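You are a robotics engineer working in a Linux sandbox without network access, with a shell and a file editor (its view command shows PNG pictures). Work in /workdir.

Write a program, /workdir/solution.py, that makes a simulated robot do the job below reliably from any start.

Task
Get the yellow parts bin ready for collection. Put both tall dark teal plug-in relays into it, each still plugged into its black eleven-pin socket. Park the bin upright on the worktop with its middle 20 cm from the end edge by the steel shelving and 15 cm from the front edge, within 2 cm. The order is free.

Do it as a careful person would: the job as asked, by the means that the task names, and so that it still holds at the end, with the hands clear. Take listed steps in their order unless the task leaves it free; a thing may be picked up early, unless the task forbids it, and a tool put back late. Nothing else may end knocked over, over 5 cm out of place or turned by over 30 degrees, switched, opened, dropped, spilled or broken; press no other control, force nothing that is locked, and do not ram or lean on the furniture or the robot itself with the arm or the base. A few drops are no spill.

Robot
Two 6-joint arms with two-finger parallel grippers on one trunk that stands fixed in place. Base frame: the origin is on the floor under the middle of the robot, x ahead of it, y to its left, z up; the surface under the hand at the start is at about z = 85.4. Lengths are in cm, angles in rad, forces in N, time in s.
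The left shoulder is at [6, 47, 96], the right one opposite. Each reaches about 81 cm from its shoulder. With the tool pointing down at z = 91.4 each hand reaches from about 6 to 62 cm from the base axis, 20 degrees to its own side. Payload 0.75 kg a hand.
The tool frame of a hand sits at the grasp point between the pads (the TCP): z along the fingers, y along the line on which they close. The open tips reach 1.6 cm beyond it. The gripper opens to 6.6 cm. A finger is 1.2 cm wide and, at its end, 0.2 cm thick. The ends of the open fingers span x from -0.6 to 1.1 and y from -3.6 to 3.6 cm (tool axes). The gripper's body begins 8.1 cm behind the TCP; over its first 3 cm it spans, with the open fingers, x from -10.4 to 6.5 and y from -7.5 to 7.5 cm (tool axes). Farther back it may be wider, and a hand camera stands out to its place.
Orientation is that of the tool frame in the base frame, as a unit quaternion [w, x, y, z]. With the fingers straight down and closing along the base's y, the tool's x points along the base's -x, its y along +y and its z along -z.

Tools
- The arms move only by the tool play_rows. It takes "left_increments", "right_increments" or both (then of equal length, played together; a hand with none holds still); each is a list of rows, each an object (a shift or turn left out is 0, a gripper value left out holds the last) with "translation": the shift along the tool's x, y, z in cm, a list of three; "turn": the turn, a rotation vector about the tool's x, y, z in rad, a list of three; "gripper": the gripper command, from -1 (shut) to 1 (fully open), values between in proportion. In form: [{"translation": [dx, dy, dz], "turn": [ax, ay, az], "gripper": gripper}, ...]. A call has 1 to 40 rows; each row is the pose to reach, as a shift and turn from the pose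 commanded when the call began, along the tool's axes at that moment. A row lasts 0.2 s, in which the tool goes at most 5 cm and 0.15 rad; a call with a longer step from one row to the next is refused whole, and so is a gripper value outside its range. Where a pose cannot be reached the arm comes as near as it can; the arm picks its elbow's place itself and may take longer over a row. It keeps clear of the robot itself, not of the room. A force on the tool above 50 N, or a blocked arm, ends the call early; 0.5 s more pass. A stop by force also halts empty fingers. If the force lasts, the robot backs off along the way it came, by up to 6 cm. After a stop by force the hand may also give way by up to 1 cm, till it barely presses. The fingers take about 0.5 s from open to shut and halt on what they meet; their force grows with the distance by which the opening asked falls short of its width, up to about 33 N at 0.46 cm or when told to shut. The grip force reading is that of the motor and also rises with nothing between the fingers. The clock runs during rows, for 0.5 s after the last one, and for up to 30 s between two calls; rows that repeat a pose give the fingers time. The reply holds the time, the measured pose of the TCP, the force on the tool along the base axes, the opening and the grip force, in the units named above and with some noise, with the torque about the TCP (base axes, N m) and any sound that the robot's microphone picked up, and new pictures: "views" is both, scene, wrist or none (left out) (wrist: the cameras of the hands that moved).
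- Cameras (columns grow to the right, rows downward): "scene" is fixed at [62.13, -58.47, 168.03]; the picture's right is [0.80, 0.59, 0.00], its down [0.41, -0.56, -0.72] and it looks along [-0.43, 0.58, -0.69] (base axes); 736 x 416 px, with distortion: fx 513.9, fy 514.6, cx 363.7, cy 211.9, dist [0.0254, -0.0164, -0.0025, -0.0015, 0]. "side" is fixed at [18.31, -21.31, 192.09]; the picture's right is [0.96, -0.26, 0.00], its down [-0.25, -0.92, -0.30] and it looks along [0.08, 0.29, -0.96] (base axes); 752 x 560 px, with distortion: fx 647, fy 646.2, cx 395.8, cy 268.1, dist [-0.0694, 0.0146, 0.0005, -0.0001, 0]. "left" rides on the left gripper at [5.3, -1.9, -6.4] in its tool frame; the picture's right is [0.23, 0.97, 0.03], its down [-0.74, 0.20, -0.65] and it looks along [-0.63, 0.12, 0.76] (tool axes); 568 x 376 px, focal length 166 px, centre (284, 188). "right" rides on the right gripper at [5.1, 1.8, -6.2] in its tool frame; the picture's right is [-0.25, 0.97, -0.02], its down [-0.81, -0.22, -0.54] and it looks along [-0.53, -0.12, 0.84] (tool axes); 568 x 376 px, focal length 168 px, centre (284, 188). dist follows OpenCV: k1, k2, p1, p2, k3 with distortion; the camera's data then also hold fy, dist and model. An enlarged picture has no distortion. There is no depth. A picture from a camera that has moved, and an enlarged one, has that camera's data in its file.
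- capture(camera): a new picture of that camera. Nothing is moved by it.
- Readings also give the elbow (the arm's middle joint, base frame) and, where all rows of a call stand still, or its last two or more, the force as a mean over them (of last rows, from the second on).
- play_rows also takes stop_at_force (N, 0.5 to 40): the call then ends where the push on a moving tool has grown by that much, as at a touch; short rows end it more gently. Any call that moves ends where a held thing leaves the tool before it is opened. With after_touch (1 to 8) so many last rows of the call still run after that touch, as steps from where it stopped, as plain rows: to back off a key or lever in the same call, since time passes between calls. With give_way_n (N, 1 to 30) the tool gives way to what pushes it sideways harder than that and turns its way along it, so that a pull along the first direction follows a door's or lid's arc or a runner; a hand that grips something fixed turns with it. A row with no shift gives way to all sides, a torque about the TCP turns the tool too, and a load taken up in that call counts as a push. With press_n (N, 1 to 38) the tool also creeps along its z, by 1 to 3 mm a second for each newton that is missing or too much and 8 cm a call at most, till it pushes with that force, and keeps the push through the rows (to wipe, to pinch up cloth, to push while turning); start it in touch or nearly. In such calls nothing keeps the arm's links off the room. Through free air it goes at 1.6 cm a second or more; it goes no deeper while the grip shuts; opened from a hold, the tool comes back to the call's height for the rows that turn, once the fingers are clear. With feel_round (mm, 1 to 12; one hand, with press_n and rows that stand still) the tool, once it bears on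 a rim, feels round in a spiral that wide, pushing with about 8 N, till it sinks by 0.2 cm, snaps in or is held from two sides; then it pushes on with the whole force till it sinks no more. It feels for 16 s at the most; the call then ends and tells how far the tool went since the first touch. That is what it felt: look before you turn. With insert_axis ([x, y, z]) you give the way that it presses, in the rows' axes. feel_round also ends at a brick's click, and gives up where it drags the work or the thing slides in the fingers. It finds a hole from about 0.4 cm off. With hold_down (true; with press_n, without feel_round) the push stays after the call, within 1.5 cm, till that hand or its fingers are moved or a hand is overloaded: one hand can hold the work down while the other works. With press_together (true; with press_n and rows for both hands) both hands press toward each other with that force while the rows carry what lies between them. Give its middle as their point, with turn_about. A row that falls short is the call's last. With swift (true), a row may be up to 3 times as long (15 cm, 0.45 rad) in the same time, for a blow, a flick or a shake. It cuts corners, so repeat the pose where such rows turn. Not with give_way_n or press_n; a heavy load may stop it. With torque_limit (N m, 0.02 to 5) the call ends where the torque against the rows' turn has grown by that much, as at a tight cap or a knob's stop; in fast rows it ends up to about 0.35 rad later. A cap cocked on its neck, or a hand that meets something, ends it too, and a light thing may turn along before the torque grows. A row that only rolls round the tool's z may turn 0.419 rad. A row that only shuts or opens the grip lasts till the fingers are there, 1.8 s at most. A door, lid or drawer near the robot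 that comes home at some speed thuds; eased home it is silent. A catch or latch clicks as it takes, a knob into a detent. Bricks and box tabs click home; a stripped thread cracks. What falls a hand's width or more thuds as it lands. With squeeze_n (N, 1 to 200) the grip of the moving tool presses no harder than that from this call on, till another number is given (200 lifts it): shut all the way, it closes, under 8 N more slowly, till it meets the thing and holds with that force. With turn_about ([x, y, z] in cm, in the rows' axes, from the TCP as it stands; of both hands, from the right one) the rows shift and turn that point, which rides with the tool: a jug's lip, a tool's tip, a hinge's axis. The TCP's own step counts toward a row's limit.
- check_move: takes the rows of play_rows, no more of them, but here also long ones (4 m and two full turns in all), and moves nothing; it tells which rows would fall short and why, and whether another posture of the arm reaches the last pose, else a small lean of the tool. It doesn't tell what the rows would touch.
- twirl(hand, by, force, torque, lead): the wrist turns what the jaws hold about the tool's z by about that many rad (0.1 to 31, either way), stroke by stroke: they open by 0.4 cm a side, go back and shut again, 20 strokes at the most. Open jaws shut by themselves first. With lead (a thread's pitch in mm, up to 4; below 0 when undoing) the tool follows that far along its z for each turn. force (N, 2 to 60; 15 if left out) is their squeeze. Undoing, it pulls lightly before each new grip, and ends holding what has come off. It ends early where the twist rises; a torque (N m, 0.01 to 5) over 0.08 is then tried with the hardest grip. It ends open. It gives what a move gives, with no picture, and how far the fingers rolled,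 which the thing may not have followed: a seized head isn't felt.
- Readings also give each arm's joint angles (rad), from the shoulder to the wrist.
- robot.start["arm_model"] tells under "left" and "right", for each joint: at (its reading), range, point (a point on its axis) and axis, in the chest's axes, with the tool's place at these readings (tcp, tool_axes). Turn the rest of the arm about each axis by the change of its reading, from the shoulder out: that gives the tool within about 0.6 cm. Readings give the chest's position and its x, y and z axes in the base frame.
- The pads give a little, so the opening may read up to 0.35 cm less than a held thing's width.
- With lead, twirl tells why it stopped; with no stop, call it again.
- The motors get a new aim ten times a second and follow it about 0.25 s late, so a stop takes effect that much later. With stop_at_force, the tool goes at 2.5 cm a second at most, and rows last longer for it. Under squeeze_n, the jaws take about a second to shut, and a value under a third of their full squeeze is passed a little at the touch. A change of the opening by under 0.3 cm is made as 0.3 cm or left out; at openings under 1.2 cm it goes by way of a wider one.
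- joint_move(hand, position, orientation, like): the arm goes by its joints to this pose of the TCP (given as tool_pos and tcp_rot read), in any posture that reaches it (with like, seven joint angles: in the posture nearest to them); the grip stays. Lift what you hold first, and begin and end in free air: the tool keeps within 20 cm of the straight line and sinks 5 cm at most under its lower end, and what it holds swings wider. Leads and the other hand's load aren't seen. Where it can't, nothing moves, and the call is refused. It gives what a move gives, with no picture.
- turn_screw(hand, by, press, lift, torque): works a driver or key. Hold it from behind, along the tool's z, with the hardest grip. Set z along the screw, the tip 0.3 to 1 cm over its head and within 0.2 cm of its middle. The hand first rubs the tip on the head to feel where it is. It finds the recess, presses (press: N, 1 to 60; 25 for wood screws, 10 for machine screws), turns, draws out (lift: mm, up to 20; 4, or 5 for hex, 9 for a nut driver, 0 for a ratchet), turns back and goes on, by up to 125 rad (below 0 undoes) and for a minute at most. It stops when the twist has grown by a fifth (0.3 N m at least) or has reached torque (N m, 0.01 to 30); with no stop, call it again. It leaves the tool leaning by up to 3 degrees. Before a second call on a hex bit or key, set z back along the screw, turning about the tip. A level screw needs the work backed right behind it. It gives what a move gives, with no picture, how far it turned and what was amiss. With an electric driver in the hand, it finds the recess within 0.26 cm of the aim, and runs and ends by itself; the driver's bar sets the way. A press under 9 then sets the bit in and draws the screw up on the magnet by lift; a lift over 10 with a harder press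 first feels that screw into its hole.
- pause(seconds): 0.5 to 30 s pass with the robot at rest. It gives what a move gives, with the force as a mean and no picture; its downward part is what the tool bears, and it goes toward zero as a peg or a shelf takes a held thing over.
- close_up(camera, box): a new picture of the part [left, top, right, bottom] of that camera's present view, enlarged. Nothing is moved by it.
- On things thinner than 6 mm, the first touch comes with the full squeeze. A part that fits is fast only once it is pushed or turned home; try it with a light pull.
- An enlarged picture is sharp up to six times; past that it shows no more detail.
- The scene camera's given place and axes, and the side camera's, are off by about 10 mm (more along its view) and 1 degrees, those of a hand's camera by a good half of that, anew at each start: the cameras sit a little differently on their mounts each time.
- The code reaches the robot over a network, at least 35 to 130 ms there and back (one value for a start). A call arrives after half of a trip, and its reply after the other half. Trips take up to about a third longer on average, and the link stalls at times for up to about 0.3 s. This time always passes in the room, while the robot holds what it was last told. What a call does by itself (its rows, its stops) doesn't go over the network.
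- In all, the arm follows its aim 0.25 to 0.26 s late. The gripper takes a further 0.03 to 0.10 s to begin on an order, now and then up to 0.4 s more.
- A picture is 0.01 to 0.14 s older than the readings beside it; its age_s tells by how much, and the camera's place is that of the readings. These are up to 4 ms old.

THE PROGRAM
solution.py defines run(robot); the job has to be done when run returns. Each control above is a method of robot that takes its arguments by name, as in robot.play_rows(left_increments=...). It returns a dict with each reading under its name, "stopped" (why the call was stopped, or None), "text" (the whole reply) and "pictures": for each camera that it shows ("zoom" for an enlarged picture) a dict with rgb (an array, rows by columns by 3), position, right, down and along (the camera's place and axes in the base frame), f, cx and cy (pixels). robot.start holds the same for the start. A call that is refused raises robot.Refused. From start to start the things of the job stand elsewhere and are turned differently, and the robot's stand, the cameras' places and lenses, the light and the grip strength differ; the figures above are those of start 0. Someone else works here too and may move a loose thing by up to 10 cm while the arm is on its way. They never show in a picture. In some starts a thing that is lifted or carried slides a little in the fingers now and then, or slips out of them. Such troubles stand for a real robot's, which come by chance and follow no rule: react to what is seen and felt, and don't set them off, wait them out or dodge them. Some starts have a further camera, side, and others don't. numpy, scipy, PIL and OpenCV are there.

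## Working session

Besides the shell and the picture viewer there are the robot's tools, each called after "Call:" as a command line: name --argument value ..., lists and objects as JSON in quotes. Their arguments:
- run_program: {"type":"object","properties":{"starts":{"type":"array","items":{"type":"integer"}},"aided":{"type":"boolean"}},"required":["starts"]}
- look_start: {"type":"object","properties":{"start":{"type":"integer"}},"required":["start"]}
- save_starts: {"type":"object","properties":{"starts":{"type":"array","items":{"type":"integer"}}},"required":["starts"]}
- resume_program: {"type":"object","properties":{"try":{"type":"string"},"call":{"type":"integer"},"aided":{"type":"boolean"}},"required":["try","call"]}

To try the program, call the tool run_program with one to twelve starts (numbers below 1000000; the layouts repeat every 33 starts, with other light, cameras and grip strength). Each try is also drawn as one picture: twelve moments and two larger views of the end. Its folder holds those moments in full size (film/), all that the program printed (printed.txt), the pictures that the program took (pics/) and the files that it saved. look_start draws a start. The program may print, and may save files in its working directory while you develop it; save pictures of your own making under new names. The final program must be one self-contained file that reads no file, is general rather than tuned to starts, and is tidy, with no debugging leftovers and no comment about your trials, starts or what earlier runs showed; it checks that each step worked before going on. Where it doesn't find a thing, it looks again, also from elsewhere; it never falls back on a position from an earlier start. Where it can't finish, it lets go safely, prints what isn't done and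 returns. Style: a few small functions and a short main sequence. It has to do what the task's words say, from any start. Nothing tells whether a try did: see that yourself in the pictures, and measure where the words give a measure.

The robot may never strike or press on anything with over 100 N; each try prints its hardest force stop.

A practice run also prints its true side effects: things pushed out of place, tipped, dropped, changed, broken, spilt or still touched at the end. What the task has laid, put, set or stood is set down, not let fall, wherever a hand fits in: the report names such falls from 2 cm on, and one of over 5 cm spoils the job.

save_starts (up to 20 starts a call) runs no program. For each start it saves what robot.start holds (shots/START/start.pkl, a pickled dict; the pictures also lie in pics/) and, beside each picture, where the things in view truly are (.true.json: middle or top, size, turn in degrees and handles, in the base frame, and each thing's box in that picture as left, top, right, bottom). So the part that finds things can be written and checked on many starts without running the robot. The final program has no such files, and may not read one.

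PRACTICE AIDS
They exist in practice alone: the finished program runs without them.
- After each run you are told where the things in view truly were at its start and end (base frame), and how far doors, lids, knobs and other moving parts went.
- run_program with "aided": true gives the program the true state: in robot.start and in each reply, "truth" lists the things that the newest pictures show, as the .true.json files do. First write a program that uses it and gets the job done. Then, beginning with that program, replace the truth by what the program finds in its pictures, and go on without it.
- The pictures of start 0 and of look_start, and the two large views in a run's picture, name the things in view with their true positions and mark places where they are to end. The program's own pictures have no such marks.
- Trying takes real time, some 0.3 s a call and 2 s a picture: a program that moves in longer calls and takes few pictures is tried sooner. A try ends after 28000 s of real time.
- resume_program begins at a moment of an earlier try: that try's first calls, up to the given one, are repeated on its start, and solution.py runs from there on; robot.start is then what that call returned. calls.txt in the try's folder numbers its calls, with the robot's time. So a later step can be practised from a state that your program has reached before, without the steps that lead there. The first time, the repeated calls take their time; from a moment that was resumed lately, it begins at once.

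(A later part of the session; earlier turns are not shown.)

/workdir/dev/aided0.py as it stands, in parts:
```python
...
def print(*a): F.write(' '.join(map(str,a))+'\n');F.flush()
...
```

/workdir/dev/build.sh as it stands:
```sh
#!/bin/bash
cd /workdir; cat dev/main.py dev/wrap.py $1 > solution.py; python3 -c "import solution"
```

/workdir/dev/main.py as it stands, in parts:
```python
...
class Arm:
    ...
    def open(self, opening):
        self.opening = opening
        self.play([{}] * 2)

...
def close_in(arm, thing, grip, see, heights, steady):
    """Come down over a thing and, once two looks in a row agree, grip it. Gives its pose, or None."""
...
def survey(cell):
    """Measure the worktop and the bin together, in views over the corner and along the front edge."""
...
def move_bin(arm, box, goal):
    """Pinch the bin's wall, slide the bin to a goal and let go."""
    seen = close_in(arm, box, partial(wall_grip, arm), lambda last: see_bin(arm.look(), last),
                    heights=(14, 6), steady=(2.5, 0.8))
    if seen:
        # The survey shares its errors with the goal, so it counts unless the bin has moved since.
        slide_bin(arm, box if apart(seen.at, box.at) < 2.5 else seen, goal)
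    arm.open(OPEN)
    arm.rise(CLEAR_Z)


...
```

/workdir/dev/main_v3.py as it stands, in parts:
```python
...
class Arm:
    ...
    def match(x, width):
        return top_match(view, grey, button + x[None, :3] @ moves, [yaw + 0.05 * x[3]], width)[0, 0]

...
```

Call:
resume_program --try "015_start230" --call 60 --aided true

```text
start 230: the program ran to its end; ended at 141 s after 44 calls; force stops 0; side effects: none; picture: runs/017_start230/film.png
truly, at the start (base frame, cm): eleven-pin relay socket middle [32.5, -18.7, 85.8], turned -85.0 degrees; parts bin middle [38.2, 5.1, 90.9], turned -85.0 degrees; eleven-pin relay socket middle [32.8, -22.9, 85.8], turned -85.0 degrees; sorting worktop top [55.7, -26.8, 84.6], turned -85.0 degrees; relay test button middle [32.5, -19.2, 92.9], slid to -0.0 (shut 0.0, open 0.2); relay test button middle [32.8, -23.4, 92.9], slid to -0.0 (shut 0.0, open 0.2); teal plug-in relay middle [32.5, -18.7, 89.2], turned -85.0 degrees; teal plug-in relay middle [32.8, -22.9, 89.2], turned -85.0 degrees; eight-pin relay socket middle [31.6, -13.8, 85.8], turned -82.0 degrees; relay armature middle [39.7, -16.0, 86.1], slid to -0.0 (shut 0.0, open 0.2); miniature relay middle [40.8, -8.8, 85.7], turned -91.0 degrees; miniature relay middle [40.7, -12.0, 85.7], turned -85.0 degrees; eight-pin relay middle [42.3, -15.8, 86.3], turned -85.0 degrees; relay armature middle [40.6, -19.6, 86.1], slid to -0.0 (shut 0.0, open 0.2); eleven-pin relay middle [43.2, -19.3, 86.3], turned -83.0 degrees; relay armature middle [40.7, -23.3, 86.1], slid to -0.0 (shut 0.0, open 0.2)
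truly, at the end (base frame, cm): eleven-pin relay socket middle [32.5, -18.7, 85.8], turned -85.0 degrees; parts bin middle [38.3, 27.6, 90.9], turned -81.0 degrees; eleven-pin relay socket middle [32.8, -22.9, 85.8], turned -85.0 degrees; sorting worktop top [55.7, -26.8, 84.6], turned -85.0 degrees; relay test button middle [32.8, -23.4, 92.9], slid to -0.0 (shut 0.0, open 0.2); 0.1-30 s delay dial middle [40.2, -39.2, 97.2], turned to 0.0 degrees (shut -135.0, open 135.0); relay test button middle [32.5, -19.2, 92.9], slid to -0.0 (shut 0.0, open 0.2); timer release catch middle [38.1, -39.6, 93.7], turned to -0.0 degrees (shut 0.0, open 16.0); 10-180 s delay dial middle [30.6, -40.1, 89.9], turned to -0.0 degrees (shut -135.0, open 135.0); teal plug-in relay middle [32.8, -22.9, 89.2], turned -85.0 degrees; pneumatic timer middle [40.2, -39.2, 94.3], turned -80.0 degrees; overload relay middle [33.2, -30.2, 87.9], turned -84.0 degrees; teal plug-in relay middle [32.5, -18.7, 89.2], turned -85.0 degrees; pneumatic timer middle [30.6, -40.1, 87.1], turned -87.0 degrees; timer release catch middle [28.5, -40.2, 86.5], turned to -0.0 degrees (shut 0.0, open 16.0); overload relay middle [40.4, -28.8, 87.9], turned -82.0 degrees
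truly, parts that move: relay test button slides from 0 (shut) to 2 (open) mm: -0 at the start, -0 to -0 on the way, -0 at the end; relay armature slides from 0 (shut) to 2 (open) mm: -0 at the start, -0 to -0 on the way, -0 at the end; 0.1-30 s delay dial turns from -135 (shut) to 135 (open) degrees: 0 at the start, 0 to 0 on the way, 0 at the end; timer release catch turns from 0 (shut) to 16 (open) degrees: -0 at the start, -0 to -0 on the way, -0 at the end; 10-180 s delay dial turns from -135 (shut) to 135 (open) degrees: -0 at the start, -0 to -0 on the way, -0 at the end; right screw box flap turns from 0 (shut) to 112 (open) degrees: 112 at the start, 112 to 112 on the way, 112 at the end; left screw box flap turns from 0 (shut) to 104 (open) degrees: 104 at the start, 104 to 104 on the way, 104 at the end; overload reset button slides from 0 (shut) to 2 (open) mm: -0 at the start, -0 to -0 on the way, -0 at the end
```

```bash
cd /workdir && sed -E "s/\('elev[^)]*\)//g; s/ +/ /g" runs/017*/out.txt | cut -c1-170
```

```text
 T ('part', [38.5, 27.6, 90.9], -80.0, 0) 
 3 88.2 l [24.62, 37.58, 111.52] gap 6.59 0.0 Fz 7.4
 5 90.4 l [25.48, 25.36, 111.47] gap 6.59 0.0 Fz -10.5
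 7 92.9 l [27.51, 8.03, 111.67] gap 6.59 0.0 Fz -14.3
* survey () -> (<19.6 46.4 84.5 6d>, <39.1 28.5 84.5 10d>)
 9 97.4 l [37.94, 35.58, 109.09] gap 6.59 0.1 Fz 9.1
* see_bin (V10) -> <37.2 28.2 84.5 5d>
 11 99.3 l [36.63, 35.62, 101.41] gap 6.59 0.0 Fz 5.4
* see_bin (V12) -> <36.6 27.9 84.5 5d>
 13 100.8 l [36.39, 35.48, 99.93] gap 6.59 0.0 Fz 5.2
 14 102.0 l [36.18, 35.46, 98.7] gap 6.59 0.0 Fz 5.2
 15 103.2 l [36.06, 35.16, 97.66] gap 6.59 0.2 Fz 7.0
 16 104.4 l [35.95, 35.06, 96.32] gap 6.59 0.1 Fz 6.9
 17 105.5 l [35.94, 35.07, 95.61] gap 6.59 0.1 Fz 6.9
 18 106.9 l [35.84, 35.04, 95.45] gap 0.27 25.9 Fz 7.0
 T ('part', [38.4, 27.7, 90.9], -80.0, 0)
* close_in (left) -> <36.6 27.9 84.5 5d>
 19 108.1 l [35.45, 35.18, 95.64] gap 0.27 25.8 Fz -8.4
 T ('part', [37.9, 27.9, 91.0], -81.0, 1)
 20 109.1 l [35.41, 35.19, 95.66] gap 0.27 25.5 Fz -6.1
 21 110.3 l [35.79, 35.01, 95.48] gap 0.27 25.7 Fz 7.8
 T ('part', [38.3, 27.7, 90.9], -81.0, 0)
 22 111.8 l [35.81, 34.94, 95.48] gap 6.59 0.0 Fz 5.0
 T ('part', [38.3, 27.6, 90.9], -81.0, 0)
 23 113.7 l [35.72, 35.05, 104.0] gap 6.59 0.0 Fz -8.9
 24 115.9 l [24.47, 37.84, 111.4] gap 6.59 0.1 Fz 7.4
 26 118.0 l [25.34, 25.38, 111.47] gap 6.59 0.0 Fz -8.9
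 28 120.6 l [27.17, 8.38, 111.66] gap 6.59 0.1 Fz -14.7
* survey () -> (<19.6 46.4 84.5 6d>, <38.9 28.5 84.5 10d>)
 30 125.1 l [37.87, 35.5, 109.19] gap 6.59 0.0 Fz 6.5
* see_bin (V31) -> <37.0 28.3 84.5 5d>
 32 127.0 l [36.45, 35.44, 101.33] gap 6.59 0.1 Fz 4.0
* see_bin (V33) -> <36.4 27.9 84.5 5d>
 34 128.5 l [36.39, 35.44, 100.08] gap 6.59 0.0 Fz 4.4
 35 129.7 l [36.09, 35.26, 98.85] gap 6.59 0.0 Fz 6.6
 36 130.9 l [35.87, 35.33, 97.57] gap 6.59 0.1 Fz 6.3
 37 132.2 l [35.94, 35.21, 96.19] gap 6.59 0.1 Fz 6.5
 38 133.2 l [35.91, 35.11, 95.71] gap 6.59 0.0 Fz 6.8
 39 134.4 l [35.83, 35.09, 95.62] gap 0.27 26.5 Fz 4.1
 T ('part', [38.2, 27.7, 90.9], -81.0, 0)
* close_in (left) -> <36.4 27.9 84.5 5d>
 40 135.6 l [35.53, 35.29, 95.91] gap 0.27 25.9 Fz -9.9
 T ('part', [37.8, 27.9, 91.0], -81.0, 1)
 41 136.7 l [35.45, 35.22, 95.89] gap 0.27 25.7 Fz -7.3
 42 137.9 l [35.95, 34.99, 95.65] gap 0.27 26.7 Fz 8.0
 T ('part', [38.3, 27.6, 90.9], -81.0, 0)
 43 139.3 l [36.01, 34.96, 95.61] gap 6.59 0.0 Fz 4.1
 44 141.1 l [35.76, 35.25, 103.91] gap 6.59 0.0 Fz -10.0
```

```bash
cd /workdir && cat > dev/t45.py <<'E'
import glob,re,numpy as np
for d in sorted(glob.glob('runs/01[0-46]_*')):
    last=None; res=[]; tb=None; t0=None; prev=''
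    for l in open(d+'/out.txt'):
        m=re.search(r"'part', \[([-\d.]+), ([-\d.]+)",l)
        if m: tb=np.array([float(m[1]),float(m[2])])
        m=re.match(r'\* survey.*>, <([-\d.]+) ([-\d.]+) \S+ (-?\d+)d',l)
        if m: last=np.array(m.groups(),float); t0=tb
        m=re.match(r'\* close_in.*<([-\d.]+) ([-\d.]+) \S+ (-?\d+)d',l)
        if m and 'see_bin' in prev:
            e=np.array(m.groups(),float)-last
            res.append('%.1f/%dd%s'%(np.hypot(*e[:2]),e[2],'' if tb is None or np.hypot(*(tb-t0))<1 else '(moved %.1f)'%np.hypot(*(tb-t0))))
        if l.startswith('*'): prev=l
    print(d[5:],*res)
E
python3 dev/t45.py
```

```text
010_start20
011_start13
011_start18
011_start2
011_start21
011_start22
011_start27
011_start28
011_start31
012_start18 3.4/-1d 1.9/-1d
012_start21 0.9/0d
012_start27 1.2/-2d
012_start28 1.5/3d
012_start41 0.8/-4d 1.1/-4d
012_start47 0.8/1d
013_start43 0.9/-2d
013_start45 0.6/-2d 0.7/-3d
013_start48 1.3/-1d
013_start50 0.6/-2d 1.4/-1d
013_start52 1.2/1d
013_start53 6.4/-3d(moved 6.9) 1.1/-3d
013_start56 0.2/-4d
013_start57 6.6/-5d(moved 6.1) 0.7/-4d 1.3/-5d 0.5/-4d
013_start58 7.8/1d(moved 8.0) 0.2/-1d
013_start59 0.9/0d 1.2/2d
014_start100 1.3/-3d
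014_start102 0.5/1d
014_start104 10.1/-1d 0.4/-1d
014_start105 10.5/4d 1.4/5d
014_start106 1.0/1d
014_start107 0.6/-2d 0.9/-4d 1.2/-4d 1.3/-3d
016_start230 2.5/-7d
```

```bash
cd /workdir && sed -i 's/apart(seen.at, box.at) < 2.5 else seen/apart(seen.at, box.at) < 5 else seen/; s/so it counts unless the bin has moved since/so it counts unless the bin has moved far since/' dev/main.py && grep -n -A1 "shares its errors" dev/main.py && dev/build.sh
```

```text
579:        # The survey shares its errors with the goal, so it counts unless the bin has moved far since.
580-        slide_bin(arm, box if apart(seen.at, box.at) < 5 else seen, goal)
```

Call:
run_program --starts '[330,332,334,339,341,343,348,352,357,358,361,362]'

```text
start 330: the program ran to its end; ended at 246 s after 161 calls; force stops 0; side effects: none; picture: runs/018_start330/film.png
truly, at the start (base frame, cm): eleven-pin relay socket middle [32.4, -17.2, 86.6], turned -87.0 degrees; parts bin middle [35.7, 9.4, 91.7], turned -87.0 degrees; eleven-pin relay socket middle [32.6, -21.4, 86.6], turned -87.0 degrees; sorting worktop top [55.4, -26.0, 85.4], turned -87.0 degrees; 0.1-30 s delay dial middle [39.5, -37.9, 98.0], turned to 0.0 degrees (shut -135.0, open 135.0); timer release catch middle [37.4, -38.2, 94.6], turned to -0.0 degrees (shut 0.0, open 16.0); pneumatic timer middle [39.5, -37.9, 95.1], turned -82.0 degrees; 10-180 s delay dial middle [30.5, -39.7, 90.7], turned to -0.0 degrees (shut -135.0, open 135.0); front carton flap middle [44.6, -51.3, 93.5], turned to 128.0 degrees (shut 0.0, open 128.0); label flap middle [38.4, -55.8, 91.4], turned to -0.0 degrees (shut 0.0, open 100.0); auxiliary contact block middle [30.8, -46.8, 87.3], turned -86.0 degrees; pneumatic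 timer middle [30.5, -39.7, 87.9], turned -89.0 degrees; auxiliary contact block middle [31.3, -54.3, 87.3], turned -96.0 degrees; safety transformer middle [40.0, -48.1, 88.5], turned -88.0 degrees; timer release catch middle [28.4, -39.7, 87.3], turned to -0.0 degrees (shut 0.0, open 16.0); contact block catch middle [28.8, -46.9, 86.2], turned to -0.0 degrees (shut 0.0, open 16.0)
truly, at the end (base frame, cm): eleven-pin relay socket middle [42.1, 29.2, 87.0], turned 5.0 degrees; parts bin middle [37.2, 28.7, 91.7], turned -87.0 degrees; eleven-pin relay socket middle [33.0, 28.9, 87.0], turned 5.0 degrees; sorting worktop top [55.4, -26.0, 85.4], turned -87.0 degrees; 0.1-30 s delay dial middle [39.5, -37.9, 98.0], turned to 0.0 degrees (shut -135.0, open 135.0); pneumatic timer middle [39.5, -37.9, 95.1], turned -82.0 degrees; 10-180 s delay dial middle [30.5, -39.7, 90.7], turned to -0.0 degrees (shut -135.0, open 135.0); overload relay middle [32.8, -28.7, 88.7], turned -86.0 degrees; overload stop button middle [40.1, -25.9, 92.1], slid to -0.0 (shut 0.0, open 0.2); pneumatic timer middle [30.5, -39.7, 87.9], turned -89.0 degrees; timer release catch middle [28.4, -39.7, 87.3], turned to -0.0 degrees (shut 0.0, open 16.0); relay test button middle [33.5, 29.0, 94.1], slid to -0.0 (shut 0.0, open 0.2); overload relay middle [40.0, -27.5, 88.7], turned -84.0 degrees; control relay middle [39.4, -38.0, 89.1], turned -82.0 degrees; teal plug-in relay middle [33.0, 29.0, 90.4], turned 5.0 degrees; auxiliary contact block middle [30.8, -46.8, 87.3], turned -86.0 degrees
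truly, parts that move: 0.1-30 s delay dial turns from -135 (shut) to 135 (open) degrees: 0 at the start, 0 to 0 on the way, 0 at the end; timer release catch turns from 0 (shut) to 16 (open) degrees: -0 at the start, -0 to -0 on the way, -0 at the end; 10-180 s delay dial turns from -135 (shut) to 135 (open) degrees: -0 at the start, -0 to -0 on the way, -0 at the end; front carton flap turns from 0 (shut) to 128 (open) degrees: 128 at the start, 128 to 128 on the way, 128 at the end; label flap turns from 0 (shut) to 100 (open) degrees: -0 at the start, -0 to -0 on the way, -0 at the end; timer release catch turns from 0 (shut) to 16 (open) degrees: -0 at the start, -0 to -0 on the way, -0 at the end; contact block catch turns from 0 (shut) to 16 (open) degrees: -0 at the start, -0 to -0 on the way, -0 at the end; relay test button slides from 0 (shut) to 2 (open) mm: -0 at the start, -0 to -0 on the way, -0 at the end

start 332: the program ran to its end; ended at 270 s after 180 calls; force stops 0; side effects: none; picture: runs/018_start332/film.png
truly, at the start (base frame, cm): eleven-pin relay socket middle [35.1, -24.3, 87.1], turned -96.0 degrees; parts bin middle [39.6, 9.4, 92.2], turned -96.0 degrees; eleven-pin relay socket middle [34.6, -28.4, 87.1], turned -96.0 degrees; sorting worktop top [56.4, -36.5, 85.9], turned -96.0 degrees; relay test button middle [35.1, -24.8, 94.2], slid to -0.0 (shut 0.0, open 0.2); relay test button middle [34.6, -28.9, 94.2], slid to -0.0 (shut 0.0, open 0.2); teal plug-in relay middle [35.1, -24.3, 90.5], turned -96.0 degrees; teal plug-in relay middle [34.6, -28.4, 90.5], turned -96.0 degrees; eight-pin relay socket middle [35.2, -19.3, 87.1], turned -92.0 degrees; relay armature middle [42.7, -22.9, 87.5],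 slid to -0.0 (shut 0.0, open 0.2); miniature relay middle [45.1, -16.1, 87.0], turned -102.0 degrees; miniature relay middle [44.4, -19.2, 87.0], turned -96.0 degrees; eight-pin relay middle [45.3, -23.2, 87.7], turned -96.0 degrees; relay armature middle [42.9, -26.6, 87.5], slid to -0.0 (shut 0.0, open 0.2); overload relay middle [33.7, -35.6, 89.2], turned -95.0 degrees; eleven-pin relay middle [45.5, -26.8, 87.7], turned -94.0 degrees
truly, at the end (base frame, cm): eleven-pin relay socket middle [52.2, 20.1, 87.5], turned -6.0 degrees; parts bin middle [47.1, 20.4, 92.2], turned -96.0 degrees; eleven-pin relay socket middle [43.1, 21.1, 87.5], turned -4.0 degrees; sorting worktop top [56.4, -36.5, 85.9], turned -96.0 degrees; 0.1-30 s delay dial middle [38.9, -45.8, 98.5], turned to 0.0 degrees (shut -135.0, open 135.0); overload relay middle [33.7, -35.6, 89.2], turned -95.0 degrees; 10-180 s delay dial middle [30.3, -44.4, 91.3], turned to -0.0 degrees (shut -135.0, open 135.0); timer release catch middle [36.8, -45.8, 95.1], turned to -0.0 degrees (shut 0.0, open 16.0); relay test button middle [43.6, 20.9, 94.6], slid to -0.0 (shut 0.0, open 0.2); pneumatic timer middle [38.9, -45.8, 95.6], turned -91.0 degrees; pneumatic timer middle [30.3, -44.4, 88.4], turned -68.0 degrees; teal plug-in relay middle [43.1, 21.0, 90.9], turned -5.0 degrees; timer release catch middle [28.3, -45.1, 87.8], turned to -0.0 degrees (shut 0.0, open 16.0); overload relay middle [41.0, -35.7, 89.2], turned -93.0 degrees; eight-pin relay socket middle [35.2, -19.3, 87.1], turned -92.0 degrees; relay armature middle [42.4, -30.3, 87.5], slid to -0.0 (shut 0.0, open 0.2)
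truly, parts that move: relay test button slides from 0 (shut) to 2 (open) mm: -0 at the start, -0 to -0 on the way, -0 at the end; relay armature slides from 0 (shut) to 2 (open) mm: -0 at the start, -0 to -0 on the way, -0 at the end; 0.1-30 s delay dial turns from -135 (shut) to 135 (open) degrees: 0 at the start, 0 to 0 on the way, 0 at the end; 10-180 s delay dial turns from -135 (shut) to 135 (open) degrees: -0 at the start, -0 to -0 on the way, -0 at the end; timer release catch turns from 0 (shut) to 16 (open) degrees: -0 at the start, -0 to -0 on the way, -0 at the end; overload stop button slides from 0 (shut) to 2 (open) mm: -0 at the start, -0 to -0 on the way, -0 at the end; right screw box flap turns from 0 (shut) to 112 (open) degrees: 112 at the start, 112 to 112 on the way, 112 at the end; overload reset button slides from 0 (shut) to 2 (open) mm: -0 at the start, -0 to -0 on the way, -0 at the end

start 334: the program ran to its end; ended at 242 s after 159 calls; force stops 0; side effects: none; picture: runs/018_start334/film.png
truly, at the start (base frame, cm): eleven-pin relay socket middle [30.3, -20.4, 87.1], turned -89.0 degrees; parts bin middle [52.7, 0.1, 92.2], turned -89.0 degrees; eleven-pin relay socket middle [30.3, -24.5, 87.1], turned -89.0 degrees; sorting worktop top [52.9, -29.8, 85.9], turned -89.0 degrees; relay test button middle [30.3, -20.9, 94.2], slid to -0.0 (shut 0.0, open 0.2); relay test button middle [30.3, -25.0, 94.2], slid to -0.0 (shut 0.0, open 0.2); teal plug-in relay middle [30.3, -20.4, 90.5], turned -89.0 degrees; teal plug-in relay middle [30.3, -24.5, 90.5], turned -89.0 degrees; eight-pin relay socket middle [29.7, -15.4, 87.1], turned -85.0 degrees; relay armature middle [37.6, -18.1, 87.4], slid to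 -0.0 (shut 0.0, open 0.2); miniature relay middle [38.8, -14.2, 87.0], turned -89.0 degrees; eight-pin relay middle [40.2, -18.0, 87.6], turned -89.0 degrees; miniature relay middle [39.1, -11.0, 87.0], turned -95.0 degrees; relay armature middle [38.3, -21.7, 87.4], slid to -0.0 (shut 0.0, open 0.2); eleven-pin relay middle [40.9, -21.6, 87.6], turned -87.0 degrees; overload relay middle [30.3, -31.8, 89.2], turned -88.0 degrees
truly, at the end (base frame, cm): eleven-pin relay socket middle [41.2, 26.1, 87.5], turned 1.0 degrees; parts bin middle [36.0, 26.3, 92.2], turned -89.0 degrees; eleven-pin relay socket middle [31.9, 26.5, 87.5], turned 0.0 degrees; sorting worktop top [52.9, -29.8, 85.9], turned -89.0 degrees; 0.1-30 s delay dial middle [36.7, -41.3, 98.5], turned to 0.0 degrees (shut -135.0, open 135.0); timer release catch middle [34.6, -41.5, 95.0], turned to -0.0 degrees (shut 0.0, open 16.0); pneumatic timer middle [36.7, -41.3, 95.6], turned -84.0 degrees; overload relay middle [30.3, -31.8, 89.2], turned -88.0 degrees; 10-180 s delay dial middle [28.8, -41.9, 91.2], turned to -0.0 degrees (shut -135.0, open 135.0); pneumatic timer middle [28.8, -41.9, 88.4], turned -81.0 degrees; overload relay middle [37.5, -30.9, 89.2], turned -86.0 degrees; timer release catch middle [26.7, -42.2, 87.8], turned to -0.0 degrees (shut 0.0, open 16.0); relay test button middle [32.4, 26.5, 94.6], slid to -0.0 (shut 0.0, open 0.2); control relay middle [36.5, -41.3, 89.6], turned -84.0 degrees; relay armature middle [38.2, -25.5, 87.4], slid to -0.0 (shut 0.0, open 0.2); teal plug-in relay middle [31.9, 26.5, 90.9], turned 1.0 degrees
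truly, parts that move: relay test button slides from 0 (shut) to 2 (open) mm: -0 at the start, -0 to -0 on the way, -0 at the end; relay armature slides from 0 (shut) to 2 (open) mm: -0 at the start, -0 to -0 on the way, -0 at the end; 0.1-30 s delay dial turns from -135 (shut) to 135 (open) degrees: 0 at the start, 0 to 0 on the way, 0 at the end; timer release catch turns from 0 (shut) to 16 (open) degrees: -0 at the start, -0 to -0 on the way, -0 at the end; 10-180 s delay dial turns from -135 (shut) to 135 (open) degrees: -0 at the start, -0 to -0 on the way, -0 at the end; timer release catch turns from 0 (shut) to 16 (open) degrees: -0 at the start, -0 to -0 on the way, -0 at the end; overload stop button slides from 0 (shut) to 2 (open) mm: -0 at the start, -0 to -0 on the way, -0 at the end; overload reset button slides from 0 (shut) to 2 (open) mm: -0 at the start, -0 to -0 on the way, -0 at the end

start 339: the program ran to its end; ended at 619 s after 415 calls; force stops 0; side effects: none; picture: runs/018_start339/film.png
truly, at the start (base frame, cm): eleven-pin relay socket middle [37.6, -17.4, 85.9], turned -84.0 degrees; parts bin middle [45.8, 13.8, 91.0], turned -84.0 degrees; eleven-pin relay socket middle [37.9, -21.5, 85.9], turned -84.0 degrees; 0.1-30 s delay dial middle [45.8, -37.7, 97.3], turned to 0.0 degrees (shut -135.0, open 135.0); timer release catch middle [43.7, -38.1, 93.9], turned to -0.0 degrees (shut 0.0, open 16.0); pneumatic timer middle [45.8, -37.7, 94.4], turned -79.0 degrees; 10-180 s delay dial middle [36.4, -36.9, 90.1], turned to -0.0 degrees (shut -135.0, open 135.0); auxiliary contact block middle [38.2, -47.1, 86.6], turned -84.0 degrees; pneumatic timer middle [36.4, -36.9, 87.2], turned -110.0 degrees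; auxiliary contact block middle [38.7, -52.4, 86.6], turned -85.0 degrees; label flap middle [45.6, -55.6, 90.8], turned to -0.0 degrees (shut 0.0, open 100.0); contact block catch middle [36.2, -47.3, 85.5], turned to -0.0 degrees (shut 0.0, open 16.0); timer release catch middle [34.5, -36.2, 86.6], turned to -0.0 degrees (shut 0.0, open 16.0); front carton flap middle [51.6, -50.8, 92.8], turned to 128.0 degrees (shut 0.0, open 128.0); safety transformer middle [46.8, -47.8, 87.8], turned -85.0 degrees; control relay middle [45.6, -37.7, 88.4], turned -79.0 degrees
truly, at the end (base frame, cm): eleven-pin relay socket middle [45.0, 28.5, 86.3], turned 7.0 degrees; parts bin middle [40.2, 29.0, 91.0], turned -82.0 degrees; eleven-pin relay socket middle [39.7, 28.0, 87.0], turned -169.0 degrees; sorting worktop top [61.0, -24.9, 84.7], turned -84.0 degrees; 10-180 s delay dial middle [36.4, -36.9, 90.1], turned to -0.0 degrees (shut -135.0, open 135.0); 0.1-30 s delay dial middle [45.8, -37.7, 97.3], turned to 0.0 degrees (shut -135.0, open 135.0); timer release catch middle [43.7, -38.1, 93.9], turned to -0.0 degrees (shut 0.0, open 16.0); timer release catch middle [34.5, -36.2, 86.6], turned to -0.0 degrees (shut 0.0, open 16.0); pneumatic timer middle [36.4, -36.9, 87.2], turned -110.0 degrees; overload relay middle [38.6, -28.8, 88.0], turned -83.0 degrees; pneumatic timer middle [45.8, -37.7, 94.4], turned -79.0 degrees; relay test button middle [32.7, 26.8, 87.4], slid to -0.0 (shut 0.0, open 0.2); relay test button middle [45.5, 28.5, 93.4], slid to -0.0 (shut 0.0, open 0.2); teal plug-in relay middle [36.4, 27.4, 86.9], turned -170.0 degrees; teal plug-in relay middle [45.0, 28.5, 89.7], turned 8.0 degrees; relay armature middle [44.2, -7.5, 85.8], slid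 to -0.0 (shut 0.0, open 0.2)
truly, parts that move: 0.1-30 s delay dial turns from -135 (shut) to 135 (open) degrees: 0 at the start, 0 to 0 on the way, 0 at the end; timer release catch turns from 0 (shut) to 16 (open) degrees: -0 at the start, -0 to -0 on the way, -0 at the end; 10-180 s delay dial turns from -135 (shut) to 135 (open) degrees: -0 at the start, -0 to -0 on the way, -0 at the end; label flap turns from 0 (shut) to 100 (open) degrees: -0 at the start, -0 to -0 on the way, -0 at the end; contact block catch turns from 0 (shut) to 16 (open) degrees: -0 at the start, -0 to -0 on the way, -0 at the end; timer release catch turns from 0 (shut) to 16 (open) degrees: -0 at the start, -0 to -0 on the way, -0 at the end; front carton flap turns from 0 (shut) to 128 (open) degrees: 128 at the start, 128 to 128 on the way, 128 at the end; relay test button slides from 0 (shut) to 2 (open) mm: -0 at the start, -0 to -0 on the way, -0 at the end
Not done: leaving the loaded bin at its place (the bin is not at its place).

start 341: the program ran to its end; ended at 283 s after 193 calls; force stops 0; side effects: none; picture: runs/018_start341/film.png
truly, at the start (base frame, cm): eleven-pin relay socket middle [31.1, -18.3, 86.4], turned -94.0 degrees; parts bin middle [42.1, 1.0, 91.4], turned -93.0 degrees; eleven-pin relay socket middle [30.7, -22.5, 86.4], turned -94.0 degrees; sorting worktop top [52.9, -29.6, 85.2], turned -93.0 degrees; relay test button middle [31.0, -18.8, 93.4], slid to -0.0 (shut 0.0, open 0.2); relay test button middle [30.7, -23.0, 93.4], slid to -0.0 (shut 0.0, open 0.2); teal plug-in relay middle [31.1, -18.3, 89.7], turned -94.0 degrees; teal plug-in relay middle [30.7, -22.5, 89.7], turned -94.0 degrees; overload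 stop button middle [30.5, -28.2, 91.8], slid to -0.0 (shut 0.0, open 0.2); overload reset button middle [30.4, -29.2, 91.8], slid to -0.0 (shut 0.0, open 0.2); eight-pin relay socket middle [30.9, -13.3, 86.4], turned -90.0 degrees; relay armature middle [38.5, -16.6, 86.7], slid to -0.0 (shut 0.0, open 0.2); eight-pin relay middle [41.2, -16.8, 86.9], turned -93.0 degrees; miniature relay middle [40.1, -12.9, 86.2], turned -93.0 degrees; relay armature middle [38.9, -20.3, 86.7], slid to -0.0 (shut 0.0, open 0.2); miniature relay middle [40.7, -9.7, 86.2], turned -99.0 degrees
truly, at the end (base frame, cm): eleven-pin relay socket middle [45.4, 26.2, 86.8], turned -3.0 degrees; parts bin middle [41.0, 26.7, 91.4], turned -93.0 degrees; eleven-pin relay socket middle [36.0, 26.7, 86.8], turned -5.0 degrees; sorting worktop top [52.9, -29.6, 85.2], turned -93.0 degrees; 0.1-30 s delay dial middle [35.8, -39.7, 97.7], turned to 0.0 degrees (shut -135.0, open 135.0); timer release catch middle [33.7, -39.8, 94.3], turned to -0.0 degrees (shut 0.0, open 16.0); pneumatic timer middle [35.8, -39.7, 94.9], turned -88.0 degrees; 10-180 s delay dial middle [27.6, -38.9, 90.5], turned to -0.0 degrees (shut -135.0, open 135.0); overload relay middle [30.1, -29.8, 88.5], turned -93.0 degrees; overload stop button middle [37.7, -27.8, 91.8], slid to -0.0 (shut 0.0, open 0.2); pneumatic timer middle [27.6, -38.9, 87.6], turned -98.0 degrees; timer release catch middle [25.5, -38.6, 87.1], turned to -0.0 degrees (shut 0.0, open 16.0); relay test button middle [36.5, 26.7, 93.8], slid to -0.0 (shut 0.0, open 0.2); overload relay middle [37.4, -29.4, 88.5], turned -90.0 degrees; control relay middle [35.6, -39.7, 88.9], turned -88.0 degrees; teal plug-in relay middle [36.0, 26.7, 90.1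], turned -5.0 degrees
truly, parts that move: relay test button slides from 0 (shut) to 2 (open) mm: -0 at the start, -0 to -0 on the way, -0 at the end; overload stop button slides from 0 (shut) to 2 (open) mm: -0 at the start, -0 to -0 on the way, -0 at the end; overload reset button slides from 0 (shut) to 2 (open) mm: -0 at the start, -0 to -0 on the way, -0 at the end; relay armature slides from 0 (shut) to 2 (open) mm: -0 at the start, -0 to -0 on the way, -0 at the end; 0.1-30 s delay dial turns from -135 (shut) to 135 (open) degrees: 0 at the start, 0 to 0 on the way, 0 at the end; timer release catch turns from 0 (shut) to 16 (open) degrees: -0 at the start, -0 to -0 on the way, -0 at the end; 10-180 s delay dial turns from -135 (shut) to 135 (open) degrees: -0 at the start, -0 to -0 on the way, -0 at the end; timer release catch turns from 0 (shut) to 16 (open) degrees: -0 at the start, -0 to -0 on the way, -0 at the end

start 343: the program ran to its end; ended at 315 s after 212 calls; force stops 0; side effects: none; picture: runs/018_start343/film.png
truly, at the start (base frame, cm): eleven-pin relay socket middle [32.3, -24.9, 85.6], turned -87.0 degrees; parts bin middle [53.9, -3.6, 90.7], turned -86.0 degrees; eleven-pin relay socket middle [32.4, -29.1, 85.6], turned -87.0 degrees; sorting worktop top [55.2, -33.5, 84.4], turned -86.0 degrees; relay test button middle [32.3, -25.4, 92.7], slid to -0.0 (shut 0.0, open 0.2); relay test button middle [32.5, -29.6, 92.7], slid to -0.0 (shut 0.0, open 0.2); teal plug-in relay middle [32.3, -24.9, 89.0], turned -87.0 degrees; teal plug-in relay middle [32.4, -29.1, 89.0], turned -87.0 degrees; eight-pin relay socket middle [31.5, -20.0, 85.6], turned -83.0 degrees; relay armature middle [39.5, -22.3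, 85.9], slid to -0.0 (shut 0.0, open 0.2); overload relay middle [32.7, -36.4, 87.7], turned -86.0 degrees; relay armature middle [40.3, -26.0, 85.9], slid to -0.0 (shut 0.0, open 0.2); eight-pin relay middle [42.1, -22.2, 86.1], turned -87.0 degrees; 0.1-30 s delay dial middle [39.5, -45.6, 97.0], turned to 0.0 degrees (shut -135.0, open 135.0); miniature relay middle [40.6, -18.4, 85.5], turned -87.0 degrees; eleven-pin relay middle [42.9, -25.7, 86.1], turned -84.0 degrees
truly, at the end (base frame, cm): eleven-pin relay socket middle [41.3, 20.3, 86.0], turned 1.0 degrees; parts bin middle [36.7, 20.6, 90.7], turned -87.0 degrees; eleven-pin relay socket middle [33.0, 20.1, 86.0], turned 3.0 degrees; sorting worktop top [55.2, -33.5, 84.4], turned -86.0 degrees; relay test button middle [33.5, 20.0, 93.1], slid to -0.0 (shut 0.0, open 0.2); 0.1-30 s delay dial middle [39.5, -45.6, 97.0], turned to 0.0 degrees (shut -135.0, open 135.0); overload relay middle [32.7, -36.4, 87.7], turned -86.0 degrees; 10-180 s delay dial middle [30.7, -44.5, 89.7], turned to -0.0 degrees (shut -135.0, open 135.0); timer release catch middle [37.4, -45.9, 93.5], turned to -0.0 degrees (shut 0.0, open 16.0); pneumatic timer middle [39.5, -45.6, 94.1], turned -82.0 degrees; teal plug-in relay middle [33.0, 20.0, 89.4], turned 3.0 degrees; overload relay middle [39.9, -35.2, 87.7], turned -84.0 degrees; pneumatic timer middle [30.7, -44.5, 86.9], turned -76.0 degrees; eight-pin relay socket middle [31.5, -20.0, 85.6], turned -83.0 degrees; relay test button middle [41.8, 20.3, 93.1], slid to -0.0 (shut 0.0, open 0.2); timer release catch middle [28.7, -45.0, 86.3], turned to -0.0 degrees (shut 0.0, open 16.0)
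truly, parts that move: relay test button slides from 0 (shut) to 2 (open) mm: -0 at the start, -0 to -0 on the way, -0 at the end; relay armature slides from 0 (shut) to 2 (open) mm: -0 at the start, -0 to -0 on the way, -0 at the end; 0.1-30 s delay dial turns from -135 (shut) to 135 (open) degrees: 0 at the start, 0 to 0 on the way, 0 at the end; 10-180 s delay dial turns from -135 (shut) to 135 (open) degrees: -0 at the start, -0 to -0 on the way, -0 at the end; timer release catch turns from 0 (shut) to 16 (open) degrees: -0 at the start, -0 to -0 on the way, -0 at the end; right screw box flap turns from 0 (shut) to 112 (open) degrees: 112 at the start, 112 to 112 on the way, 112 at the end; left screw box flap turns from 0 (shut) to 104 (open) degrees: 104 at the start, 104 to 104 on the way, 104 at the end; overload stop button slides from 0 (shut) to 2 (open) mm: -0 at the start, -0 to -0 on the way, -0 at the end

start 348: the program ran to its end; ended at 295 s after 188 calls; force stops 0; side effects: none; picture: runs/018_start348/film.png
truly, at the start (base frame, cm): eleven-pin relay socket middle [28.3, -25.4, 87.2], turned -91.0 degrees; parts bin middle [45.6, -4.7, 92.2], turned -90.0 degrees; eleven-pin relay socket middle [28.2, -29.6, 87.2], turned -91.0 degrees; sorting worktop top [50.7, -35.5, 86.0], turned -90.0 degrees; relay test button middle [28.3, -25.9, 94.2], slid to -0.0 (shut 0.0, open 0.2); relay test button middle [28.2, -30.1, 94.2], slid to -0.0 (shut 0.0, open 0.2); teal plug-in relay middle [28.3, -25.4, 90.5], turned -91.0 degrees; teal plug-in relay middle [28.2, -29.6, 90.5], turned -91.0 degrees; eight-pin relay socket middle [27.8, -20.5, 87.2], turned -87.0 degrees; relay armature middle [35.7, -23.3, 87.5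], slid to -0.0 (shut 0.0, open 0.2); eight-pin relay middle [38.3, -23.3, 87.7], turned -90.0 degrees; relay armature middle [36.3, -27.0, 87.5], slid to -0.0 (shut 0.0, open 0.2); 0.1-30 s delay dial middle [34.1, -46.5, 98.5], turned to 0.0 degrees (shut -135.0, open 135.0); overload relay middle [28.0, -36.9, 89.3], turned -90.0 degrees; miniature relay middle [37.0, -19.5, 87.0], turned -90.0 degrees; eleven-pin relay middle [38.9, -26.9, 87.7], turned -88.0 degrees
truly, at the end (base frame, cm): eleven-pin relay socket middle [40.1, 19.3, 87.6], turned -4.0 degrees; parts bin middle [35.8, 20.1, 92.2], turned -91.0 degrees; eleven-pin relay socket middle [30.9, 19.6, 87.6], turned -7.0 degrees; sorting worktop top [50.7, -35.5, 86.0], turned -90.0 degrees; 0.1-30 s delay dial middle [34.1, -46.5, 98.5], turned to 0.0 degrees (shut -135.0, open 135.0); overload relay middle [28.0, -36.9, 89.3], turned -90.0 degrees; relay test button middle [31.4, 19.6, 94.6], slid to -0.0 (shut 0.0, open 0.2); timer release catch middle [32.1, -46.7, 95.1], turned to -0.0 degrees (shut 0.0, open 16.0); pneumatic timer middle [34.1, -46.5, 95.6], turned -85.0 degrees; 10-180 s delay dial middle [25.1, -44.4, 91.3], turned to -0.0 degrees (shut -135.0, open 135.0); overload relay middle [35.2, -36.2, 89.3], turned -87.0 degrees; teal plug-in relay middle [30.9, 19.6, 90.9], turned -7.0 degrees; eight-pin relay socket middle [27.8, -20.5, 87.2], turned -87.0 degrees; pneumatic timer middle [25.1, -44.4, 88.4], turned -84.0 degrees; relay armature middle [36.1, -30.7, 87.5], slid to -0.0 (shut 0.0, open 0.2); relay armature middle [36.3, -27.0, 87.5], slid to -0.0 (shut 0.0, open 0.2)
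truly, parts that move: relay test button slides from 0 (shut) to 2 (open) mm: -0 at the start, -0 to -0 on the way, -0 at the end; relay armature slides from 0 (shut) to 2 (open) mm: -0 at the start, -0 to -0 on the way, -0 at the end; 0.1-30 s delay dial turns from -135 (shut) to 135 (open) degrees: 0 at the start, 0 to 0 on the way, 0 at the end; timer release catch turns from 0 (shut) to 16 (open) degrees: -0 at the start, -0 to -0 on the way, -0 at the end; 10-180 s delay dial turns from -135 (shut) to 135 (open) degrees: -0 at the start, -0 to -0 on the way, -0 at the end; overload stop button slides from 0 (shut) to 2 (open) mm: -0 at the start, -0 to -0 on the way, -0 at the end; overload reset button slides from 0 (shut) to 2 (open) mm: -0 at the start, -0 to -0 on the way, -0 at the end; right screw box flap turns from 0 (shut) to 112 (open) degrees: 112 at the start, 112 to 112 on the way, 112 at the end

start 352: the program ran to its end; ended at 260 s after 165 calls; force stops 0; side effects: none; picture: runs/018_start352/film.png
truly, at the start (base frame, cm): eleven-pin relay socket middle [36.7, -21.9, 86.3], turned -94.0 degrees; parts bin middle [49.3, 0.0, 91.3], turned -94.0 degrees; eleven-pin relay socket middle [36.3, -26.0, 86.3], turned -94.0 degrees; sorting worktop top [58.4, -33.3, 85.1], turned -94.0 degrees; relay test button middle [36.7, -22.4, 93.3], slid to -0.0 (shut 0.0, open 0.2); relay test button middle [36.3, -26.5, 93.3], slid to -0.0 (shut 0.0, open 0.2); teal plug-in relay middle [36.7, -21.9, 89.6], turned -94.0 degrees; teal plug-in relay middle [36.3, -26.0, 89.6], turned -94.0 degrees; eight-pin relay socket middle [36.5, -16.9, 86.3], turned -90.0 degrees; relay armature middle [44.2, -20.2, 86.6], slid to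 -0.0 (shut 0.0, open 0.2); miniature relay middle [46.4, -13.3, 86.1], turned -100.0 degrees; miniature relay middle [45.8, -16.5, 86.1], turned -94.0 degrees; eight-pin relay middle [46.8, -20.4, 86.8], turned -94.0 degrees; overload relay middle [35.7, -33.3, 88.4], turned -93.0 degrees; relay armature middle [44.6, -24.0, 86.6], slid to -0.0 (shut 0.0, open 0.2); eleven-pin relay middle [47.2, -24.0, 86.8], turned -92.0 degrees
truly, at the end (base frame, cm): eleven-pin relay socket middle [51.5, 23.2, 86.7], turned -7.0 degrees; parts bin middle [46.6, 23.6, 91.3], turned -94.0 degrees; eleven-pin relay socket middle [42.3, 23.8, 86.7], turned -6.0 degrees; sorting worktop top [58.4, -33.3, 85.1], turned -94.0 degrees; 10-180 s delay dial middle [33.3, -40.9, 90.4], turned to -0.0 degrees (shut -135.0, open 135.0); relay test button middle [42.8, 23.9, 93.7], slid to -0.0 (shut 0.0, open 0.2); 0.1-30 s delay dial middle [41.3, -43.3, 97.6], turned to 0.0 degrees (shut -135.0, open 135.0); overload relay middle [35.7, -33.3, 88.4], turned -93.0 degrees; timer release catch middle [39.2, -43.3, 94.2], turned to -0.0 degrees (shut 0.0, open 16.0); pneumatic timer middle [41.3, -43.3, 94.7], turned -89.0 degrees; pneumatic timer middle [33.3, -40.9, 87.5], turned -99.0 degrees; timer release catch middle [31.3, -40.6, 87.0], turned to -0.0 degrees (shut 0.0, open 16.0); teal plug-in relay middle [42.3, 23.9, 90.0], turned -5.0 degrees; relay test button middle [52.0, 23.2, 93.7], slid to -0.0 (shut 0.0, open 0.2); overload relay middle [43.0, -33.0, 88.4], turned -91.0 degrees; eight-pin relay socket middle [36.5, -16.9, 86.3], turned -90.0 degrees
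truly, parts that move: relay test button slides from 0 (shut) to 2 (open) mm: -0 at the start, -0 to -0 on the way, -0 at the end; relay armature slides from 0 (shut) to 2 (open) mm: -0 at the start, -0 to -0 on the way, -0 at the end; 10-180 s delay dial turns from -135 (shut) to 135 (open) degrees: -0 at the start, -0 to -0 on the way, -0 at the end; 0.1-30 s delay dial turns from -135 (shut) to 135 (open) degrees: 0 at the start, 0 to 0 on the way, 0 at the end; timer release catch turns from 0 (shut) to 16 (open) degrees: -0 at the start, -0 to -0 on the way, -0 at the end; timer release catch turns from 0 (shut) to 16 (open) degrees: -0 at the start, -0 to -0 on the way, -0 at the end; overload stop button slides from 0 (shut) to 2 (open) mm: -0 at the start, -0 to -0 on the way, -0 at the end; overload reset button slides from 0 (shut) to 2 (open) mm: -0 at the start, -0 to -0 on the way, -0 at the end

start 357: the program ran to its end; ended at 269 s after 171 calls; force stops 0; side effects: none; picture: runs/018_start357/film.png
truly, at the start (base frame, cm): eleven-pin relay socket middle [36.1, -24.1, 87.1], turned -96.0 degrees; parts bin middle [48.2, 6.8, 92.2], turned -96.0 degrees; eleven-pin relay socket middle [35.6, -28.3, 87.1], turned -96.0 degrees; sorting worktop top [57.4, -36.3, 85.9], turned -96.0 degrees; relay test button middle [36.0, -24.6, 94.2], slid to -0.0 (shut 0.0, open 0.2); relay test button middle [35.5, -28.8, 94.2], slid to -0.0 (shut 0.0, open 0.2); teal plug-in relay middle [36.1, -24.1, 90.5], turned -96.0 degrees; teal plug-in relay middle [35.6, -28.3, 90.5], turned -96.0 degrees; eight-pin relay socket middle [36.1, -19.1, 87.1], turned -92.0 degrees; relay armature middle [43.6, -22.7, 87.4], slid to -0.0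 (shut 0.0, open 0.2); miniature relay middle [46.0, -15.9, 87.0], turned -102.0 degrees; miniature relay middle [45.3, -19.1, 87.0], turned -96.0 degrees; overload relay middle [34.7, -35.5, 89.2], turned -95.0 degrees; eight-pin relay middle [46.2, -23.0, 87.6], turned -96.0 degrees; relay armature middle [43.8, -26.5, 87.4], slid to -0.0 (shut 0.0, open 0.2); eleven-pin relay middle [46.5, -26.6, 87.6], turned -94.0 degrees
truly, at the end (base frame, cm): eleven-pin relay socket middle [52.8, 19.8, 87.5], turned -6.0 degrees; parts bin middle [47.8, 20.6, 92.2], turned -96.0 degrees; eleven-pin relay socket middle [43.8, 21.0, 87.5], turned -6.0 degrees; sorting worktop top [57.4, -36.3, 85.9], turned -96.0 degrees; overload relay middle [34.7, -35.5, 89.2], turned -95.0 degrees; 10-180 s delay dial middle [31.3, -43.7, 91.2], turned to -0.0 degrees (shut -135.0, open 135.0); 0.1-30 s delay dial middle [39.9, -45.7, 98.5], turned to 0.0 degrees (shut -135.0, open 135.0); timer release catch middle [37.8, -45.7, 95.0], turned to -0.0 degrees (shut 0.0, open 16.0); pneumatic timer middle [39.9, -45.7, 95.6], turned -91.0 degrees; pneumatic timer middle [31.3, -43.7, 88.4], turned -98.0 degrees; timer release catch middle [29.2, -43.4, 87.8], turned to -0.0 degrees (shut 0.0, open 16.0); overload relay middle [41.9, -35.5, 89.2], turned -93.0 degrees; eight-pin relay socket middle [36.1, -19.1, 87.1], turned -92.0 degrees; relay test button middle [44.3, 21.0, 94.5], slid to -0.0 (shut 0.0, open 0.2); relay armature middle [43.3, -30.2, 87.4], slid to -0.0 (shut 0.0, open 0.2); control relay middle [39.7, -45.7, 89.6], turned -91.0 degrees
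truly, parts that move: relay test button slides from 0 (shut) to 2 (open) mm: -0 at the start, -0 to -0 on the way, -0 at the end; relay armature slides from 0 (shut) to 2 (open) mm: -0 at the start, -0 to -0 on the way, -0 at the end; 10-180 s delay dial turns from -135 (shut) to 135 (open) degrees: -0 at the start, -0 to -0 on the way, -0 at the end; 0.1-30 s delay dial turns from -135 (shut) to 135 (open) degrees: 0 at the start, 0 to 0 on the way, 0 at the end; timer release catch turns from 0 (shut) to 16 (open) degrees: -0 at the start, -0 to -0 on the way, -0 at the end; overload stop button slides from 0 (shut) to 2 (open) mm: -0 at the start, -0 to -0 on the way, -0 at the end; timer release catch turns from 0 (shut) to 16 (open) degrees: -0 at the start, -0 to -0 on the way, -0 at the end; timer release catch turns from 0 (shut) to 16 (open) degrees: -0 at the start, -0 to -0 on the way, -0 at the end

start 358: the program ran to its end; ended at 257 s after 168 calls; force stops 0; side effects: none; picture: runs/018_start358/film.png
truly, at the start (base frame, cm): eleven-pin relay socket middle [34.9, -13.7, 85.6], turned -95.0 degrees; parts bin middle [43.3, 18.9, 90.6], turned -95.0 degrees; eleven-pin relay socket middle [34.5, -17.8, 85.6], turned -95.0 degrees; sorting worktop top [56.5, -25.4, 84.4], turned -95.0 degrees; 0.1-30 s delay dial middle [39.1, -35.1, 96.9], turned to 0.0 degrees (shut -135.0, open 135.0); pneumatic timer middle [39.1, -35.1, 94.1], turned -90.0 degrees; timer release catch middle [37.0, -35.1, 93.5], turned to -0.0 degrees (shut 0.0, open 16.0); front carton flap middle [42.3, -49.1, 92.5], turned to 128.0 degrees (shut 0.0, open 128.0); label flap middle [35.6, -52.7, 90.5], turned to -0.0 degrees (shut 0.0,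 open 100.0); auxiliary contact block middle [29.3, -48.2, 86.3], turned -96.0 degrees; 10-180 s delay dial middle [30.1, -33.1, 89.7], turned to -0.0 degrees (shut -135.0, open 135.0); auxiliary contact block middle [29.9, -42.9, 86.3], turned -95.0 degrees; safety transformer middle [38.2, -45.3, 87.5], turned -96.0 degrees; contact carrier middle [46.6, -49.2, 91.1], slid to -0.0 (shut 0.0, open 0.4); bell transformer middle [36.9, -52.8, 87.4], turned -94.0 degrees; level timer range dial middle [29.5, -64.0, 90.8], turned to -0.0 degrees (shut -135.0, open 135.0)
truly, at the end (base frame, cm): eleven-pin relay socket middle [50.1, 30.0, 86.0], turned -11.0 degrees; parts bin middle [45.3, 30.9, 90.6], turned -97.0 degrees; eleven-pin relay socket middle [41.1, 30.6, 86.0], turned -11.0 degrees; sorting worktop top [56.5, -25.4, 84.4], turned -95.0 degrees; 0.1-30 s delay dial middle [39.1, -35.1, 96.9], turned to 0.0 degrees (shut -135.0, open 135.0); timer release catch middle [37.0, -35.1, 93.5], turned to -0.0 degrees (shut 0.0, open 16.0); 10-180 s delay dial middle [30.1, -33.1, 89.7], turned to -0.0 degrees (shut -135.0, open 135.0); pneumatic timer middle [39.1, -35.1, 94.1], turned -90.0 degrees; overload reset button middle [34.0, -24.5, 91.0], slid to -0.0 (shut 0.0, open 0.2); overload stop button middle [34.1, -23.5, 91.0], slid to -0.0 (shut 0.0, open 0.2); relay test button middle [41.6, 30.5, 93.0], slid to -0.0 (shut 0.0, open 0.2); pneumatic timer middle [30.1, -33.1, 86.8], turned -116.0 degrees; timer release catch middle [28.2, -32.2, 86.3], turned to -0.0 degrees (shut 0.0, open 16.0); overload relay middle [33.7, -25.0, 87.7], turned -94.0 degrees; teal plug-in relay middle [41.1, 30.6, 89.3], turned -11.0 degrees; auxiliary contact block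 middle [29.9, -42.9, 86.3], turned -95.0 degrees
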